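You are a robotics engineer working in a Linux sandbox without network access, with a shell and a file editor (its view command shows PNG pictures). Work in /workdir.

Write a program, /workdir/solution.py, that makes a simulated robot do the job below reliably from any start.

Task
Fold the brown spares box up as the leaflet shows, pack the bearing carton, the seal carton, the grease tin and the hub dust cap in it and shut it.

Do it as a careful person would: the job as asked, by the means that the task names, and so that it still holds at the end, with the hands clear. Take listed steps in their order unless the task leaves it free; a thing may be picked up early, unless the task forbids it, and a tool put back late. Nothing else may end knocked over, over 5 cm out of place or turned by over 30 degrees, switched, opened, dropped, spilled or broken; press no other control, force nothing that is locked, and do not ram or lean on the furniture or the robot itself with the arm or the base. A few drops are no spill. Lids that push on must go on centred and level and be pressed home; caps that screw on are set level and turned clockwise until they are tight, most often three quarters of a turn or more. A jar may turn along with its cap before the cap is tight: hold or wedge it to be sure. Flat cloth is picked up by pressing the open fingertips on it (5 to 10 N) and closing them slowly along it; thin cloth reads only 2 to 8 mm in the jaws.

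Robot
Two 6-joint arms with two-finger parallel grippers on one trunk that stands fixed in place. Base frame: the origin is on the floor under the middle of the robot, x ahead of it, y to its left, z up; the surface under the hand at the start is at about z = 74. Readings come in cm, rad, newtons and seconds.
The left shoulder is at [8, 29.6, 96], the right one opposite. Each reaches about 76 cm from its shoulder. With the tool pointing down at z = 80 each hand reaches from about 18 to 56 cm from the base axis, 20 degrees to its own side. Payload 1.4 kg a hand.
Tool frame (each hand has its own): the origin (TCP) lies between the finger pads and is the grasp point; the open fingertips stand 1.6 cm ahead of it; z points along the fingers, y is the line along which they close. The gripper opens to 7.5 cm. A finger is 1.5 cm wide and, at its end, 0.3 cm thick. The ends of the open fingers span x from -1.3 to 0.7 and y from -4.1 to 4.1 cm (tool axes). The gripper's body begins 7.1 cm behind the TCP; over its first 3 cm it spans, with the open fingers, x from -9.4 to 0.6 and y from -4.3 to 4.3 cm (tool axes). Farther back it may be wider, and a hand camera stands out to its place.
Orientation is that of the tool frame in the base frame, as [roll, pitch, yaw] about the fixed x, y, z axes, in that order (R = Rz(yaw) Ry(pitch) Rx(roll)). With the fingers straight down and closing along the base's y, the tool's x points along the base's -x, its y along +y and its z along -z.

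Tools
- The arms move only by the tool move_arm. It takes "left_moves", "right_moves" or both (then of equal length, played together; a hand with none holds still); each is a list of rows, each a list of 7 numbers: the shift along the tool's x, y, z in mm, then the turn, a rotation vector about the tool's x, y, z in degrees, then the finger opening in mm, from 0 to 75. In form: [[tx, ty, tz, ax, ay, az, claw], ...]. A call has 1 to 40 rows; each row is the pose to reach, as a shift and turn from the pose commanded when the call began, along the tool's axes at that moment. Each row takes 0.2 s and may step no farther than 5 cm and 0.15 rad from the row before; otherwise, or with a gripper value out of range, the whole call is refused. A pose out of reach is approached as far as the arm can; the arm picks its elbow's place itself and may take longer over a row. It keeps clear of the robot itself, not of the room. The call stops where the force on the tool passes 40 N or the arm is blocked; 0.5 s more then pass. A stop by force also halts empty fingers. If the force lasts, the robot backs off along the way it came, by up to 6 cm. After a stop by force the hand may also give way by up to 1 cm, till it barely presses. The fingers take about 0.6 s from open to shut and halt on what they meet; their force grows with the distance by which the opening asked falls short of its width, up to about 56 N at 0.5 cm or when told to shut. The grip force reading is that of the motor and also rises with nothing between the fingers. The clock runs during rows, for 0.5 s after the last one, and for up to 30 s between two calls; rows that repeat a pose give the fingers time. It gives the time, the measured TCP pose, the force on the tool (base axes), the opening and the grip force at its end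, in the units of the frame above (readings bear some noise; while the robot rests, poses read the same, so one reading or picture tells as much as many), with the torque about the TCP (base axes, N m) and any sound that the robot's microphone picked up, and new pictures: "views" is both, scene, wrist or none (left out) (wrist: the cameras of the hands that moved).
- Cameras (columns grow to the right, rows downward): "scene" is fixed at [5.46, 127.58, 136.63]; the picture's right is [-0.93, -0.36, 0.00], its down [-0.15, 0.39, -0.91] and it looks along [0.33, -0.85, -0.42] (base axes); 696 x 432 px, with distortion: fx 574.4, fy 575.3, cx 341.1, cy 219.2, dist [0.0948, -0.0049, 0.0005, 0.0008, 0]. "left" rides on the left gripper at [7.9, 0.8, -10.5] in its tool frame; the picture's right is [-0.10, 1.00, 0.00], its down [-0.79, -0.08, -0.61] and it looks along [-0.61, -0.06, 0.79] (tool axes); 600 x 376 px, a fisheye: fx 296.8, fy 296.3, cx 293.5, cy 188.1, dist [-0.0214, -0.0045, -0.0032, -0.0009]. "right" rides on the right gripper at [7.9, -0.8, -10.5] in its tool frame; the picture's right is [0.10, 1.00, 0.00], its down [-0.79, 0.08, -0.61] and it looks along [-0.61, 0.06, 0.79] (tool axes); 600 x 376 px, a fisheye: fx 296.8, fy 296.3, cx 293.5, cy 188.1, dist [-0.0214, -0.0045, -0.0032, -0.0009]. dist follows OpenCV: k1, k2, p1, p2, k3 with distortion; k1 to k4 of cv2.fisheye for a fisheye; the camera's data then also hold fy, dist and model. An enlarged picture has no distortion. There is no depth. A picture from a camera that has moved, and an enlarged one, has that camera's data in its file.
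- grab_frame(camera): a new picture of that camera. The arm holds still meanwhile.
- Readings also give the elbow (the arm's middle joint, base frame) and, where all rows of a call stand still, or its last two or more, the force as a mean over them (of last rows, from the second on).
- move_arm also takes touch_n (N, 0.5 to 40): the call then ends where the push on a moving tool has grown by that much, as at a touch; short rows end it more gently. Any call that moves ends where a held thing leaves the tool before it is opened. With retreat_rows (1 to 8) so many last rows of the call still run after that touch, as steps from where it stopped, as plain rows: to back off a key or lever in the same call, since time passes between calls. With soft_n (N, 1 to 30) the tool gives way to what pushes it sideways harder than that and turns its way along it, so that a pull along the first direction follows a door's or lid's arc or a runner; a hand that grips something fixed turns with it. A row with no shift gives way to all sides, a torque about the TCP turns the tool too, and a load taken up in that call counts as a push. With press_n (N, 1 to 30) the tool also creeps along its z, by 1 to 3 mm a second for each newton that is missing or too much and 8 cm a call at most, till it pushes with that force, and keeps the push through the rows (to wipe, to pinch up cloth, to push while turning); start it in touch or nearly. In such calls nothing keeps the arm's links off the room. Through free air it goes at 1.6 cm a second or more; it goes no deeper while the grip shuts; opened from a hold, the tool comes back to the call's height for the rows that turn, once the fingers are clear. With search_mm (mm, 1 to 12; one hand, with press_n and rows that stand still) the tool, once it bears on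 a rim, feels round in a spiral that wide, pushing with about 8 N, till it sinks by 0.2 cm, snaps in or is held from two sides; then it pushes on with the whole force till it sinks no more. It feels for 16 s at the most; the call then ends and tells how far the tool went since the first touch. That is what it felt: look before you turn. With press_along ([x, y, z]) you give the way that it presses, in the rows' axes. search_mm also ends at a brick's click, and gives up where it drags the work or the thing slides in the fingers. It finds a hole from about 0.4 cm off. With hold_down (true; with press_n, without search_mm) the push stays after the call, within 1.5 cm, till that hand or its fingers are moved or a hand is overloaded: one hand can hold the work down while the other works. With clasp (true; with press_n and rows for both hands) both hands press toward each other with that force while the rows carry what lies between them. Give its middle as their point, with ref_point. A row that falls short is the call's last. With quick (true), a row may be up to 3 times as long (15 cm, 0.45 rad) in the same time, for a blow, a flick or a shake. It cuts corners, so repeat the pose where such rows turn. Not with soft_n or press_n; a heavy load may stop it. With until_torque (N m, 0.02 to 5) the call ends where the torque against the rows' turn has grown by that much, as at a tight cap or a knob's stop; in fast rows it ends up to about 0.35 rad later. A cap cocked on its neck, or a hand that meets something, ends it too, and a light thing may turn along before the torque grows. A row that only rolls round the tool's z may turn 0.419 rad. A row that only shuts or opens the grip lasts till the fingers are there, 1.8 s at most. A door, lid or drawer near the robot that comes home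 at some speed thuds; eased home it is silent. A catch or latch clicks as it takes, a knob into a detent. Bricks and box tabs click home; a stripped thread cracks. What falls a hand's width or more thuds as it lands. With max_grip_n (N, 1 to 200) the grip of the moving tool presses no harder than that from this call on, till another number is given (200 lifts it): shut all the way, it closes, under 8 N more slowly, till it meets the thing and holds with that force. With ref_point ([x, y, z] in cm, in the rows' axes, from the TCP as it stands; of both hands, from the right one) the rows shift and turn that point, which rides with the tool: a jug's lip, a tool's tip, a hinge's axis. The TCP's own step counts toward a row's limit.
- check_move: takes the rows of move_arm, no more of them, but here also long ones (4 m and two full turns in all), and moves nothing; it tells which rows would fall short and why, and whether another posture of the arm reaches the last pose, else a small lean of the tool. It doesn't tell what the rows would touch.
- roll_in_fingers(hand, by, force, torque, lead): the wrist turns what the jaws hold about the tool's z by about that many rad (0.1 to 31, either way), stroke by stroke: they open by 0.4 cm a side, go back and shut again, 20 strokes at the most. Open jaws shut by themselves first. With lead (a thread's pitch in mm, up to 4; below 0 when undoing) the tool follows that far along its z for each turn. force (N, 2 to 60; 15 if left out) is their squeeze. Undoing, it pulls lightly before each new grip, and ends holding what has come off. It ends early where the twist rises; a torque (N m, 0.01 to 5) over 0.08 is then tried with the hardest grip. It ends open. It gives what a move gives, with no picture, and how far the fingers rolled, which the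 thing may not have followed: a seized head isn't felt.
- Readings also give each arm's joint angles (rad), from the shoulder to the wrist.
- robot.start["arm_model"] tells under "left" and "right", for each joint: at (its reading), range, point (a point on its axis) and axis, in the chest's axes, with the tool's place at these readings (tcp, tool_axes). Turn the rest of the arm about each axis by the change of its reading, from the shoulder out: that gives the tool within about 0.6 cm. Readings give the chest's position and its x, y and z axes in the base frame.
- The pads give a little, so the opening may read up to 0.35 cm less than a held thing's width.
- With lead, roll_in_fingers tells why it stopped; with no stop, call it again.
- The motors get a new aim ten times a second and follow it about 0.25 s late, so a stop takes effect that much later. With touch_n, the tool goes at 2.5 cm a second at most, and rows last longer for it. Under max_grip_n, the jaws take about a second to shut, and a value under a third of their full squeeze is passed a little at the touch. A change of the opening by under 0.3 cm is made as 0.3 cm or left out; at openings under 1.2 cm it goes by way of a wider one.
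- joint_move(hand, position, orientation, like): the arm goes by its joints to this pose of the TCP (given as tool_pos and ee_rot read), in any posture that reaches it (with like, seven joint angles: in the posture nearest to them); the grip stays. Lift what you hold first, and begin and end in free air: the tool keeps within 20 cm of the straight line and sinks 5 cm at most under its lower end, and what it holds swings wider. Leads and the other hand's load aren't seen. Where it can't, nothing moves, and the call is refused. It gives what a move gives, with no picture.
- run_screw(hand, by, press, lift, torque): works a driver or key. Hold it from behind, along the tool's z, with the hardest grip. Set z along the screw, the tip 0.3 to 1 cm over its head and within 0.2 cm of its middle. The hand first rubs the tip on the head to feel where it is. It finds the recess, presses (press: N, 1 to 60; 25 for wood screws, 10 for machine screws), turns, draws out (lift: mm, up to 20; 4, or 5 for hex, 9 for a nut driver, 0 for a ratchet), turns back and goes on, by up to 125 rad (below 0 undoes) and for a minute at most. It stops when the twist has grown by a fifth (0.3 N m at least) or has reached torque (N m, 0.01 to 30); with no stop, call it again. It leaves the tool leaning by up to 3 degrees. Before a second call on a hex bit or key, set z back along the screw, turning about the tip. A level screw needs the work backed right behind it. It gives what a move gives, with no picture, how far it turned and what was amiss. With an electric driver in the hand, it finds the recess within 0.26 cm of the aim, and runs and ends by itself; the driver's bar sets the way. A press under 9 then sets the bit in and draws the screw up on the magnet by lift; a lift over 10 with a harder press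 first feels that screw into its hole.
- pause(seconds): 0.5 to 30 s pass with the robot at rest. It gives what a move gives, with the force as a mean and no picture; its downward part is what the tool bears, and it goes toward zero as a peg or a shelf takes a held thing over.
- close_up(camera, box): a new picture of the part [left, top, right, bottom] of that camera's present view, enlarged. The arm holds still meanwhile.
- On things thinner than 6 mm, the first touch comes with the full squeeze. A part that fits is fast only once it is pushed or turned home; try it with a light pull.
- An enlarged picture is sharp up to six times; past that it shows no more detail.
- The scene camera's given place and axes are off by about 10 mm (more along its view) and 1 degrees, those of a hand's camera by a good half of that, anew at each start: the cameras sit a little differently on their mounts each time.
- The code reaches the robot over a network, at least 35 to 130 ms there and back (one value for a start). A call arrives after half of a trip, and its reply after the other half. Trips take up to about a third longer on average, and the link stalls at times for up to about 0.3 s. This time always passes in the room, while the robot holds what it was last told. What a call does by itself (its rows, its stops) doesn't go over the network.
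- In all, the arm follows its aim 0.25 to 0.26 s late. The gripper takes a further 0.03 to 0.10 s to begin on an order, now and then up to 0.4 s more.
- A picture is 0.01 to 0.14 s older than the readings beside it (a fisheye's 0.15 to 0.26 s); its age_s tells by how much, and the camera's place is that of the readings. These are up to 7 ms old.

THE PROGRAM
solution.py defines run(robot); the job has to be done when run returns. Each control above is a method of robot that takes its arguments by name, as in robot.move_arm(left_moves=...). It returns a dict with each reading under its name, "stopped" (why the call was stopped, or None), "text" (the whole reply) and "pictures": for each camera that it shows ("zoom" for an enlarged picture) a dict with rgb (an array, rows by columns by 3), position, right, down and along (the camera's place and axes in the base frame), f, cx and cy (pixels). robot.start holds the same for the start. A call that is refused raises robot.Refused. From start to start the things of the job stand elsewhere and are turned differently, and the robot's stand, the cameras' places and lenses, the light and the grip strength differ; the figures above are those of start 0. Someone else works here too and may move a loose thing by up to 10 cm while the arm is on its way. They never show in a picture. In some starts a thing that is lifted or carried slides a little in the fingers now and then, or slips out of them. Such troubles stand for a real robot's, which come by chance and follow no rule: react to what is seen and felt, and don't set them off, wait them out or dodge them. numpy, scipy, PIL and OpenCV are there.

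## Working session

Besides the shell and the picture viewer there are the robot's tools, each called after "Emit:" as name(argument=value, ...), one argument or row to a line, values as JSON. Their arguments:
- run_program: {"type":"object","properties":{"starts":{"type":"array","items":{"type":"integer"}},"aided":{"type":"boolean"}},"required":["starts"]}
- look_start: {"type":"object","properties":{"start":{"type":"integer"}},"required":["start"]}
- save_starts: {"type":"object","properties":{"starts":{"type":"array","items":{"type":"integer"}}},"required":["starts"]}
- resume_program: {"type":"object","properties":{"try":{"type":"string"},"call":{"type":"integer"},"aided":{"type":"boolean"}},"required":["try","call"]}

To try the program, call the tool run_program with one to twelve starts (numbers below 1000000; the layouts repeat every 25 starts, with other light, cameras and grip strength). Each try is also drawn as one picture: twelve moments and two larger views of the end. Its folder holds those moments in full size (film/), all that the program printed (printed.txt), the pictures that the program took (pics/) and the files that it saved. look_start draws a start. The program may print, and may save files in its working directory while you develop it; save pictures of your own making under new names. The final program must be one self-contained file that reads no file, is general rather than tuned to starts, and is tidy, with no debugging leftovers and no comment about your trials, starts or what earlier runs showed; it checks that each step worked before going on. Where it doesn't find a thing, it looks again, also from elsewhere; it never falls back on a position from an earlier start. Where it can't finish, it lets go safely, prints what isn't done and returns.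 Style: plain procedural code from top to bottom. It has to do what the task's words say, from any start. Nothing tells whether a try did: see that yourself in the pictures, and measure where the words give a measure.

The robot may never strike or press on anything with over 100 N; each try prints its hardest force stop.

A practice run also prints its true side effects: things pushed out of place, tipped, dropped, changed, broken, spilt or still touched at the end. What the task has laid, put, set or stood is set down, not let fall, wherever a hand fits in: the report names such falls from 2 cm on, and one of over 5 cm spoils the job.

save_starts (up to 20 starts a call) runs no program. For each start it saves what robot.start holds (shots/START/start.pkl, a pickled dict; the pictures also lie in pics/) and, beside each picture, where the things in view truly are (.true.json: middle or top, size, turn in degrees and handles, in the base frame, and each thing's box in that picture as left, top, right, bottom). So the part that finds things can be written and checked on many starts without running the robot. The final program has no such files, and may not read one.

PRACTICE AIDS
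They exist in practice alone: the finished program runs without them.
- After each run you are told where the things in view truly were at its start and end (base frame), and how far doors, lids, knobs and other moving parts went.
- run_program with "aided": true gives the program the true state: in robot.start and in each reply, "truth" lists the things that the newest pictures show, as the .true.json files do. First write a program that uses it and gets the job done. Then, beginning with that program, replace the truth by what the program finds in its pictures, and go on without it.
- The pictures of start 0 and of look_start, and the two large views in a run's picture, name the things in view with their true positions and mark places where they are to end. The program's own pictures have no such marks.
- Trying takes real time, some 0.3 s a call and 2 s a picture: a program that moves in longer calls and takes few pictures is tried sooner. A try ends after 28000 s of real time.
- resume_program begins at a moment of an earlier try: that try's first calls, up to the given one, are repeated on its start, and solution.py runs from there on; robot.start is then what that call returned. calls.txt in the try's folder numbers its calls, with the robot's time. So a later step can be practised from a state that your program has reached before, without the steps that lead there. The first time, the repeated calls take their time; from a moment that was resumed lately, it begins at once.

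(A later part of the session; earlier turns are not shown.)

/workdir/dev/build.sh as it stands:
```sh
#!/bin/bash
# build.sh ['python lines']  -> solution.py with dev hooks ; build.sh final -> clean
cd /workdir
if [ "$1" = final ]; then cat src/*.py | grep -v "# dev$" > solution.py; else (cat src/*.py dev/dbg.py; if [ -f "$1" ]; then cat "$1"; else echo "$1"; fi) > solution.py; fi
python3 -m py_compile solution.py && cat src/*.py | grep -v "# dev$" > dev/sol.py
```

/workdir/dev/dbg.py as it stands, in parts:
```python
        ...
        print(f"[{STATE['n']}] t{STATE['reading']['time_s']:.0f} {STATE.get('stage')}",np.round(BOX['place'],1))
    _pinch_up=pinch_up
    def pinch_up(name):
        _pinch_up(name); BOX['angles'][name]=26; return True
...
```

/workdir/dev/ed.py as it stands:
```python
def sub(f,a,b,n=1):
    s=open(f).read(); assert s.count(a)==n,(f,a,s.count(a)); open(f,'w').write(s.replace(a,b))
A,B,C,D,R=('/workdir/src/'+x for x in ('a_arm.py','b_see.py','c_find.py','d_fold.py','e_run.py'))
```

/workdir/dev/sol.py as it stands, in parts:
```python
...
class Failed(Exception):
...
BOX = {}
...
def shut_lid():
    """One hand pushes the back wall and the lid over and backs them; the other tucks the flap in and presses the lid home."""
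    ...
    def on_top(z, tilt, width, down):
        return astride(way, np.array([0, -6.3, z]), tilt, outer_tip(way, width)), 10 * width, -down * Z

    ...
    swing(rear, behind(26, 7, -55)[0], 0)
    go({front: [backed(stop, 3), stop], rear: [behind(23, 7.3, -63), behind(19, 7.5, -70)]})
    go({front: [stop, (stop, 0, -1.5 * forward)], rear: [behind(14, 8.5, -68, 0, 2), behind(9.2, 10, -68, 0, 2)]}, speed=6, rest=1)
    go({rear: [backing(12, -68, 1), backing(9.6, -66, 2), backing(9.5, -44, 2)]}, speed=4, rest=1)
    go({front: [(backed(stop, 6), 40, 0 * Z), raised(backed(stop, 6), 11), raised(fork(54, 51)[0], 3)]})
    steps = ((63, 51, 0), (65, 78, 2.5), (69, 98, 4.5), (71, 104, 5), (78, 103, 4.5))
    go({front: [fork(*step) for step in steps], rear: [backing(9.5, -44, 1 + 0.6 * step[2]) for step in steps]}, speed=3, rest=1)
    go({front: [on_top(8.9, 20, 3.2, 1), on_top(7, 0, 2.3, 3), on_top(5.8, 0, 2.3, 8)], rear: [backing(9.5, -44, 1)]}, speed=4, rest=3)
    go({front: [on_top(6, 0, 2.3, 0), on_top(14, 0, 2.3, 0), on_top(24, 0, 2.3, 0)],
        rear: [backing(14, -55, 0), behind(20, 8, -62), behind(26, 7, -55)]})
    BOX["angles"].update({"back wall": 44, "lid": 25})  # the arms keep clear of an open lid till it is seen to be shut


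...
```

```bash
cd /workdir && cat src/c_find.py; cat dev/dry dev/L dev/ang
```

```text
# ---------------------------------------------------------------- following the box while it is folded

PLAIN = dict(f=300.0, cx=400.0, cy=230.0)


def plain_view(hand):
    """A new picture with straight lines kept straight, and which of its pixels show the room rather than the fingers."""
    picture, arm = snap(hand), ARM[hand]
    if "unwarp" not in arm:
        rays = np.stack([*np.meshgrid(np.arange(800) - PLAIN["cx"], np.arange(460) - PLAIN["cy"]), np.full((460, 800), PLAIN["f"])], -1)
        arm["unwarp"] = project(picture, np.eye(4), rays).astype(np.float32)
    free = cv2.remap(np.ones(picture["rgb"].shape[:2], np.uint8), arm["unwarp"], None, cv2.INTER_NEAREST)
    for finger in np.split(finger_balls(opening(hand)), 2):
        points = [ball[:3] + ball[3] * way for ball in finger for way in (X, Y, Z, -X, -Y, -Z, 1.7 * np.sign(ball[1]) * Y + X)]
        cv2.fillConvexPoly(free, cv2.convexHull(project(PLAIN, arm["mount"], points).astype(np.int32)), 0)
    free[380:] = 0
    return dict(PLAIN, rgb=cv2.remap(picture["rgb"], arm["unwarp"], None, cv2.INTER_LINEAR), free=cv2.erode(free, np.ones((5, 5))),
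                camera=picture["camera"])


def ramp(value, low, high):
    return np.clip((value - low) / (high - low), 0, 1)


def leave_out(view, corners):
    outline = project(view, view["camera"], corners)
    cv2.fillConvexPoly(view["free"], cv2.convexHull(np.clip(outline, -3000, 3000).astype(np.int32)), 0)


def box_view(hand):
    """A plain view with +1 where it shows card and -1 where it shows the table; the parts are left out."""
    view = plain_view(hand)
    for name, part in PARTS.items():
        if "place" in part:
            leave_out(view, part_corners(name, part["place"]))
    r, g, b = np.moveaxis(cv2.blur(view["rgb"].astype(np.float32), (3, 3)), -1, 0)
    warmth = (r - b) / (r + b + 20)
    view["signs"] = (ramp(warmth, 0.05, 0.13) * (r < 1.9 * g) - ramp(-warmth, 0.02, 0.08)) * view["free"]
    return view


def cover(signs, outlines):
    """The sum of the signs under convex outlines (pixels), and the number of pixels there."""
    mask = np.zeros(signs.shape, np.uint8)
    for outline in outlines:
        cv2.fillConvexPoly(mask, cv2.convexHull((16 * np.clip(outline, -3000, 3000)).astype(np.int32)), 1, shift=4)
    area = cv2.countNonZero(mask)
    return cv2.mean(signs, mask)[0] * area, area


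def box_cover(views, place, angles, key="signs"):
    frames, frame = panel_frames(angles), box_frame(place)
    slabs = [carry(frame @ frames[name], panel["slab"]) for name, panel in PANELS.items()]
    cuts = np.cumsum([len(slab) for slab in slabs])[:-1]
    return sum(cover(view[key], np.split(project(view, view["camera"], np.vstack(slabs)), cuts))[0] for view in views)


def climb(score, best, steps, rounds):
    """Raise a score by trying steps along each number, halving the steps in each round."""
    best, steps = np.array(best, float), np.diag(steps)
    value = score(best)
    for _ in range(rounds):
        before = None
        while before is None or np.any(before != best):
            before = best
            for step in [*steps, *-steps, None]:
                trial = 2 * best - before if step is None else best + step
                new = score(trial)
                if new > value:
                    best, value = trial, new
        steps = steps / 2
    return best, value


def fit_box(views, names=()):
    """The box's place and the angles of the named panels that match its outline in the views best."""
    frame, known = on_table(*BOX["place"]), np.array([BOX["angles"][name] for name in names], float)
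    in_a_row = all(PANELS[name]["crease"][0] == 0 for name in names)
    summed = np.tri(len(names)) if in_a_row else np.eye(len(names))  # panels in a row are searched by their angles to the table
    single = np.linalg.inv(summed)

    def state(values):
        middle = carry(frame, [values[0], values[1] + 6, 0])
        yaw = BOX["place"][2] + values[2]
        return np.r_[(middle - about(Z, yaw) @ (6 * Y))[:2], yaw], {**BOX["angles"], **dict(zip(names, single @ values[3:]))}

    def score(values):
        return box_cover(views, *state(values)) - 2 * np.abs(single @ values[3:] - known).sum() - 15 * np.abs(values[:3]).sum()

    fits = []
    for angles in (known, 0 * known, 0 * known + 88) if names else (known,):
        values = np.r_[0, 0, 0, summed @ angles]
        for _ in range(2):
            values[:3] = climb(lambda place: score(np.r_[place, values[3:]]), values[:3], (3, 3, 8), 4)[0]
            for i, way in enumerate(summed.T):
                values = max([values] + [values + np.r_[0, 0, 0, (angle - single[i] @ values[3:]) * way]
                                         for angle in range(-18, 110, 6)], key=score)
        fits.append(climb(score, values, (0.4, 0.4, 1.2) + (4,) * len(names), 4))
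    return state(max(fits, key=lambda fit: fit[1])[0])


def viewpoint(hand, target, height, distances):
    """A free pose from which a hand's camera sees a point at a slant, above its fingers."""
    things = cKDTree(obstacles())
    for distance, turned in product(distances, (0, -25, 25)):
        heading = about(Z, bearing(hand, target) + turned * SIDE[hand])
        rotation = heading @ about(Y, 20 - np.degrees(np.arctan2(distance, height))) @ DOWN
        tool = pose(target + height * Z - distance * heading @ X, rotation) @ pose(-ARM[hand]["mount"][:3, 3])
        q = solve(hand, tool)
        if slack(q) > 0.1 and clearance(hand, q, 7.5, things)[0] > 2:
            return tool
    return rest_pose(hand)


def look(*names):
    """Look at the box with both hands' cameras; update its place and the angles of the named panels."""
    for height in (30, 38, 24):
        for hand in sorted(HANDS, key=lambda hand: ARM[hand]["aim"][2, 3]):
            swing(hand, viewpoint(hand, carry(box_frame(), (0, 6, 3)), height, (26, 32, 20, 38, 14, 8, 2)), rest=2)
        views = [box_view(hand) for hand in HANDS]
        place, angles = fit_box(views, names)
        seen = box_cover([dict(view, free=view["free"].astype(np.float32)) for view in views], place, angles, "free")
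        share = box_cover(views, place, angles) / max(seen, 1)
        judge(views, names, place, angles, share)  # dev
        if seen > 20000 and share > 0.7:
            BOX.update(place=place, angles=angles)
            return
    raise Failed("the box was not found")


def check_box(hand):
    """Make sure by one picture that the box still lies where it was seen."""
    view = box_view(hand)
    place, angles = fit_box([view])
    gain = box_cover([view], place, angles) - box_cover([view], BOX["place"], angles)
    print(f"    check {hand} {np.round(place - BOX['place'], 1)} gain {gain:.0f}")  # dev
    if gain > 3000 and np.linalg.norm((place - BOX["place"]) * (1, 1, 0.3)) > (1.3 if angles["lid"] < 10 else 2.2):
        raise Failed("the box has moved")


# ---------------------------------------------------------------- finding the parts

def part_maps(view, xs, ys, slope):
    """On a level grid: where the view reaches, what isn't bare table, what isn't card either, and each part's colour."""
    eye, grid = view["camera"][:3, 3], np.stack(np.meshgrid(xs, ys, indexing="ij"), -1)
    frames = panel_frames(BOX["angles"])
    for name, panel in PANELS.items():
        corners = carry(box_frame() @ frames[name], panel["corners"])
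        if corners[:, 2].max() > TABLE + 8 and carry(inverse(view["camera"]), corners)[:, 2].min() > 1:
            leave_out(view, corners + 0.2 * (corners - corners.mean(0)))
    rgb = cv2.GaussianBlur(top_view(view, xs, ys, TABLE + 1.5).astype(np.float32), (0, 0), 0.7)
    free = top_view(dict(view, rgb=view["free"].astype(np.float32)), xs, ys, TABLE + 1.5) > 0.99
    free &= np.linalg.norm(grid - eye[:2], axis=-1) < slope * (eye[2] - TABLE)
    free = cv2.erode(free.astype(np.uint8), np.ones((3, 3))) > 0
    r, g, b = np.moveaxis(rgb, -1, 0)
    light = r + g + b + 30
    tone = np.stack([(r - b) / light, (2 * g - r - b) / light, 0.12 * np.log(light)], -1)
    card, table = card_and_table(rgb)
    table &= free
    usual = np.median(tone[table], 0) if table.any() else np.zeros(3)
    coarse = (int(np.ptp(ys) / 1.5), int(np.ptp(xs) / 1.5))
    ground = median_filter(cv2.resize(np.where(table[..., None], tone, usual), coarse, interpolation=cv2.INTER_AREA), (11, 11, 1))
    warm, green, bright = np.moveaxis(tone - cv2.resize(ground, (len(ys), len(xs))), -1, 0)
    busy = ramp(np.sqrt(warm ** 2 + green ** 2 + np.maximum(bright, 0) ** 2), 0.025, 0.05)
    card &= cKDTree(box_dots()[:, :2]).query(grid, distance_upper_bound=6)[0] < 6
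    card = cv2.dilate(cv2.morphologyEx(card.astype(np.uint8), cv2.MORPH_OPEN, np.ones((5, 5))), np.ones((3, 3)))
    maps = dict(zip(PARTS, [ramp(-tone[..., 1], 0.08, 0.16) * (r > b), ramp(-warm, 0.04, 0.1), ramp(green, 0.08, 0.2)]))
    maps["hub dust cap"] = 0.3 * ramp(bright, 0.02, 0.06) - sum(maps.values())
    maps.update(free=1, busy=busy, thing=busy * (1 - card))
    return {key: (layer * free).astype(np.float32) for key, layer in maps.items()}


def blob_score(name, maps, step):
    """How much each place looks like a part: a patch of its size and colour with bare ground round it."""
    radius = np.hypot(*np.meshgrid(*[np.arange(-int(6 / step), int(6 / step) + 1) * step] * 2))
    rim = 4.5 if PARTS[name]["square"] else 3.6

    def mean(key, where):
        kernel = (where / where.sum()).astype(np.float32)
        weight, total = (cv2.filter2D(sum(layers[k] for layers in maps), -1, kernel, borderType=cv2.BORDER_CONSTANT) for k in ("free", key))
        return total / np.maximum(weight, 0.8)

    ring = mean("thing", (radius > rim) & (radius < rim + 1.3))
    return mean("thing", radius < 2.2) - 2.5 * ring + np.minimum(2 * mean(name, radius < 3.2), 0.5)


def survey():
    """Look over the table from several places; note where it is bare and where the parts that are not yet packed lie."""
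    xs, ys, maps = np.arange(14, 86, 0.4), np.arange(-72, 72, 0.4), []
    grid = np.stack(np.meshgrid(xs, ys, indexing="ij"), -1)
    for places in (((26, 42, 1, 10), (26, 14, 1, 0), (44, 10, 14, 0), (44, 40, 14, 5)),
                   ((24, 52, 1, 25), (38, 52, 8, 20), (48, 27, 20, 0), (36, 2, 14, -20))):
        for hand in HANDS:
            to_rest(OTHER[hand])
            for x, y, lean, heading in places:
                tip = [x, y * SIDE[hand], 99]
                swing(hand, hand_pose(hand, tip, lean, 0, heading * SIDE[hand] - bearing(hand, tip)), 75, rest=2)
                maps.append(part_maps(plain_view(hand), xs, ys, 1.7))
        to_rest(HANDS[-1])
        taken, missing = np.zeros(grid.shape[:2], bool), []
        for name, part in PARTS.items():
            if "packed" not in part:
                known = np.linalg.norm(grid - part["place"][:2], axis=-1) < 2.5 if "place" in part else 0
                score = np.where(taken, 0, blob_score(name, maps, 0.4) + 0.25 * known)
                best = np.unravel_index(score.argmax(), score.shape)
                print(f"  survey {name} {grid[best].round(1)} {score[best]:.2f} next {score[np.linalg.norm(grid - grid[best], axis=-1) > 5].max():.2f}")  # dev
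                if score[best] < (0.9 if len(maps) == 8 else 0.6):
                    missing.append(name)
                    continue
                part["place"] = np.r_[grid[best], 0]
            taken |= np.linalg.norm(grid - part["place"][:2], axis=-1) < 5
        if not missing:
            busy = 2 * sum(layers["busy"] for layers in maps) >= sum(layers["free"] for layers in maps)
            STATE["busy"] = cKDTree(grid[(median_filter(busy, 5)) & ~taken])
            return
    raise Failed(f"the {missing[0]} was not found")


def sight_part(name, search):
    """Measure a part's place in one picture of its hand's camera, searching round the known place or only at it."""
    part, step = PARTS[name], 0.15
    view, start = plain_view(part["hand"]), part["place"]
    xs, ys = (np.arange(-16, 16, step) + start[i] for i in (0, 1))
    maps, grid = part_maps(view, xs, ys, 6), np.stack(np.meshgrid(xs, ys, indexing="ij"), -1)
    signs, eye = 2 * maps["thing"] - maps["free"], view["camera"][:3, 3]

    def covered(place):
        rays = part_corners(name, place) - eye
        spots = eye + rays * (TABLE + 1.5 - eye[2]) / rays[:, 2:]
        return cover(signs, [(spots[:, 1::-1] - (ys[0], xs[0])) / step])

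    if search:
        score = blob_score(name, [maps], step) - 0.01 * np.linalg.norm(grid - start[:2], axis=-1)
        start = np.r_[grid[np.unravel_index(score.argmax(), score.shape)], 0]
    place, value = max((climb(lambda place: covered(place)[0], start + turned * Z, (0.6, 0.6, 10), 4)
                        for turned in ((0, 30, 60) if search and part["square"] else (0,))), key=lambda fit: fit[1])
    judge_part(name, view, place, score.max() if search else 0, value / max(covered(place)[1], 1))  # dev
    if value < 0.4 * covered(place)[1] or (score.max() < 0.6 if search else np.linalg.norm((place - start)[:2]) > 2):
        return False
    part["place"] = place
    return True


def find_part(name):
    """Look down on a part from above and measure its place."""
    hand = PARTS[name]["hand"]
    swing(hand, viewpoint(hand, np.r_[PARTS[name]["place"][:2], TABLE + 1], 30, (10, 15, 20, 25, 30, 36, 4)), 75, rest=2)
    return sight_part(name, True)
#!/bin/bash
# dev/dry start [tail] [exp]: dry-run of the built program
cd /workdir; cat src/*.py dev/dbg.py ${3:-/dev/null} > /tmp/dry_solution_$1.py && cd /tmp && OMP_NUM_THREADS=1 OPENBLAS_NUM_THREADS=1 DRY=$1 python3 -c "
import runpy,types,pickle
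g=runpy.run_path('/tmp/dry_solution_$1.py'); g['run'](types.SimpleNamespace(start=pickle.load(open('/workdir/shots/$1/start.pkl','rb'))))" 2>&1 | uniq | cut -c1-200 | tail -${2:-200}
#!/usr/bin/env python3
# dev/L run first last : calls of a run
import sys,glob,pickle,numpy as np
sys.path.insert(0,'/workdir/dev')
from sol import *
d=pickle.load(open(glob.glob(f'/workdir/runs/{sys.argv[1]}*')[0]+'/log.pkl','rb'))
g=lambda v,n=1:' '.join(f'{x:.{n}f}' for x in v)
for e in d['log']:
    if int(sys.argv[2])<=e['n']<=int(sys.argv[3]) and 'time_s' in e['r'] and e['name']!='grab_frame':
        r=e['r']; F=inverse(on_table(*e['box']['place'])@np.diag([e['box']['mirror'],1,1,1])) if len(sys.argv)<5 else np.eye(4)
        for h in HANDS:
            m=e['args'].get(h+'_moves')
            if m or e['args'].get('hand')==h:
                T,A=F@e['tool'][h],F@e['aim'][h]
                print(e['n'],f"t{r['time_s']:.0f}",h[0],len(m or []),'tip',g(carry(T,1.6*Z)),'aim',g(carry(A,1.6*Z)),'rot',g(np.degrees(turn_vector(T[:3,:3]@A[:3,:3].T)),0),'F',g(F[:3,:3]@r[h+'_wrist_force'],0),'o',r[h+'_opening'],'q',g(np.delete(r[h+'_joint angles'],2),2),(r['stopped'] or '')[:60])
#!/usr/bin/env python3
# dev/ang run 'name part' [first last] : calls at which a true angle changed by >2.5
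import sys,glob,pickle
d=pickle.load(open(glob.glob(f'/workdir/runs/{sys.argv[1]}*')[0]+'/log.pkl','rb'))
a,b=(int(sys.argv[3]),int(sys.argv[4])) if len(sys.argv)>3 else (0,9999)
hist={}
for e in d['log']:
    for t in e['r'].get('truth') or []:
        if sys.argv[2] in t['name'] and t.get('now') is not None and a<=e['n']<=b:
            h=hist.setdefault(t['name'][17:],[])
            if not h or abs(h[-1][1]-t['now'])>2.5: h.append((e['n'],t['now']))
for k,h in hist.items(): print(k,' '.join(f'{n}:{v:.0f}' for n,v in h))
```

```bash
cd /workdir && python3 - <<'E'
import sys; sys.path.insert(0,'/workdir/dev')
from ed import *
sub(D,"on_top(24, 0, 2.3, 0)]","on_top(22, 0, 2.3, 0)]")
sub('/workdir/dev/dbg.py',"    _pinch_up=pinch_up\n","    _shut_lid=shut_lid\n    def shut_lid():\n        _shut_lid(); BOX['angles'].update({'back wall':89,'lid':90})\n    _pinch_up=pinch_up\n")
E
for n in 10 16; do (dev/dry $n | grep -E '!|Try|Not|Err|route|calls|way' > /tmp/dry$n.txt) & done; wait; cat /tmp/dry10.txt /tmp/dry16.txt; dev/build.sh ''
```

```text
  way near side left [0, -1] 8 0 6
  way near side left [0, -1] 15 4 4.3
  way far side left [0, -1] 0 -4 6
  way far side left [0, -1] 15 0 3.6
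  way near side left [0, -1] 0 0 6
  way far side left [0, -1] 15 -4 6
  way inner wall right [-1, 0] 8 -2 5.7
  way near side right [0, 1] -15 4 4.0
  way far side right [0, 1] 30 0 6
  way far lid wing right [0, 1] 14 -3.5 6
  way far lid wing right [0, 1] 30 0 -1.5
  ! grip_and_bend:1298 crease:1309 {'table': (0.11, 'r rail row20/21')}
  ! crease:1311 stand_up:1692 {'table': (0.11, 'r rail row27/28')}
  ! crease:1313 stand_up:1692 {'table': (0.11, 'r rail row1/2')}
  way near lid wing right [0, 1] 14 -3.5 6
  way near lid wing right [0, 1] 15 -3.5 -1.1
  way near side left [0, 1] -15 4 4.0
  way far side right [0, 1] 15 0 6
  way lid flap left [-1, 0] 0 -3.5 5.6
calls 346 t 1003 cpu 36
  way near side right [0, -1] 0 -4 5.9
  way near side right [0, -1] 15 4 4.7
  way far side right [0, -1] 0 -4 6
  way far side right [0, -1] 15 0 3.6
  way near side left [0, 1] 0 0 6
  way far side right [0, -1] 15 -4 6
  way inner wall left [-1, 0] 8 -2 5.7
  way near side left [0, 1] -15 4 4.0
  way far side left [0, 1] 30 0 6
  way far lid wing left [0, 1] 14 -3.5 6
  way far lid wing left [0, 1] 30 0 -1.5
  ! grip_and_bend:1298 crease:1309 {'table': (0.11, 'l rail row20/21')}
  ! crease:1311 stand_up:1692 {'table': (0.11, 'l rail row27/28')}
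  ! crease:1313 stand_up:1692 {'table': (0.11, 'l rail row1/2')}
  way near lid wing left [0, 1] 14 -3.5 6
  way near lid wing left [0, 1] 15 -3.5 -1.1
  way near side right [0, 1] -15 4 4.0
  way far side left [0, 1] 15 0 6
  way lid flap right [-1, 0] 0 -3.5 5.6
calls 366 t 1051 cpu 38
```

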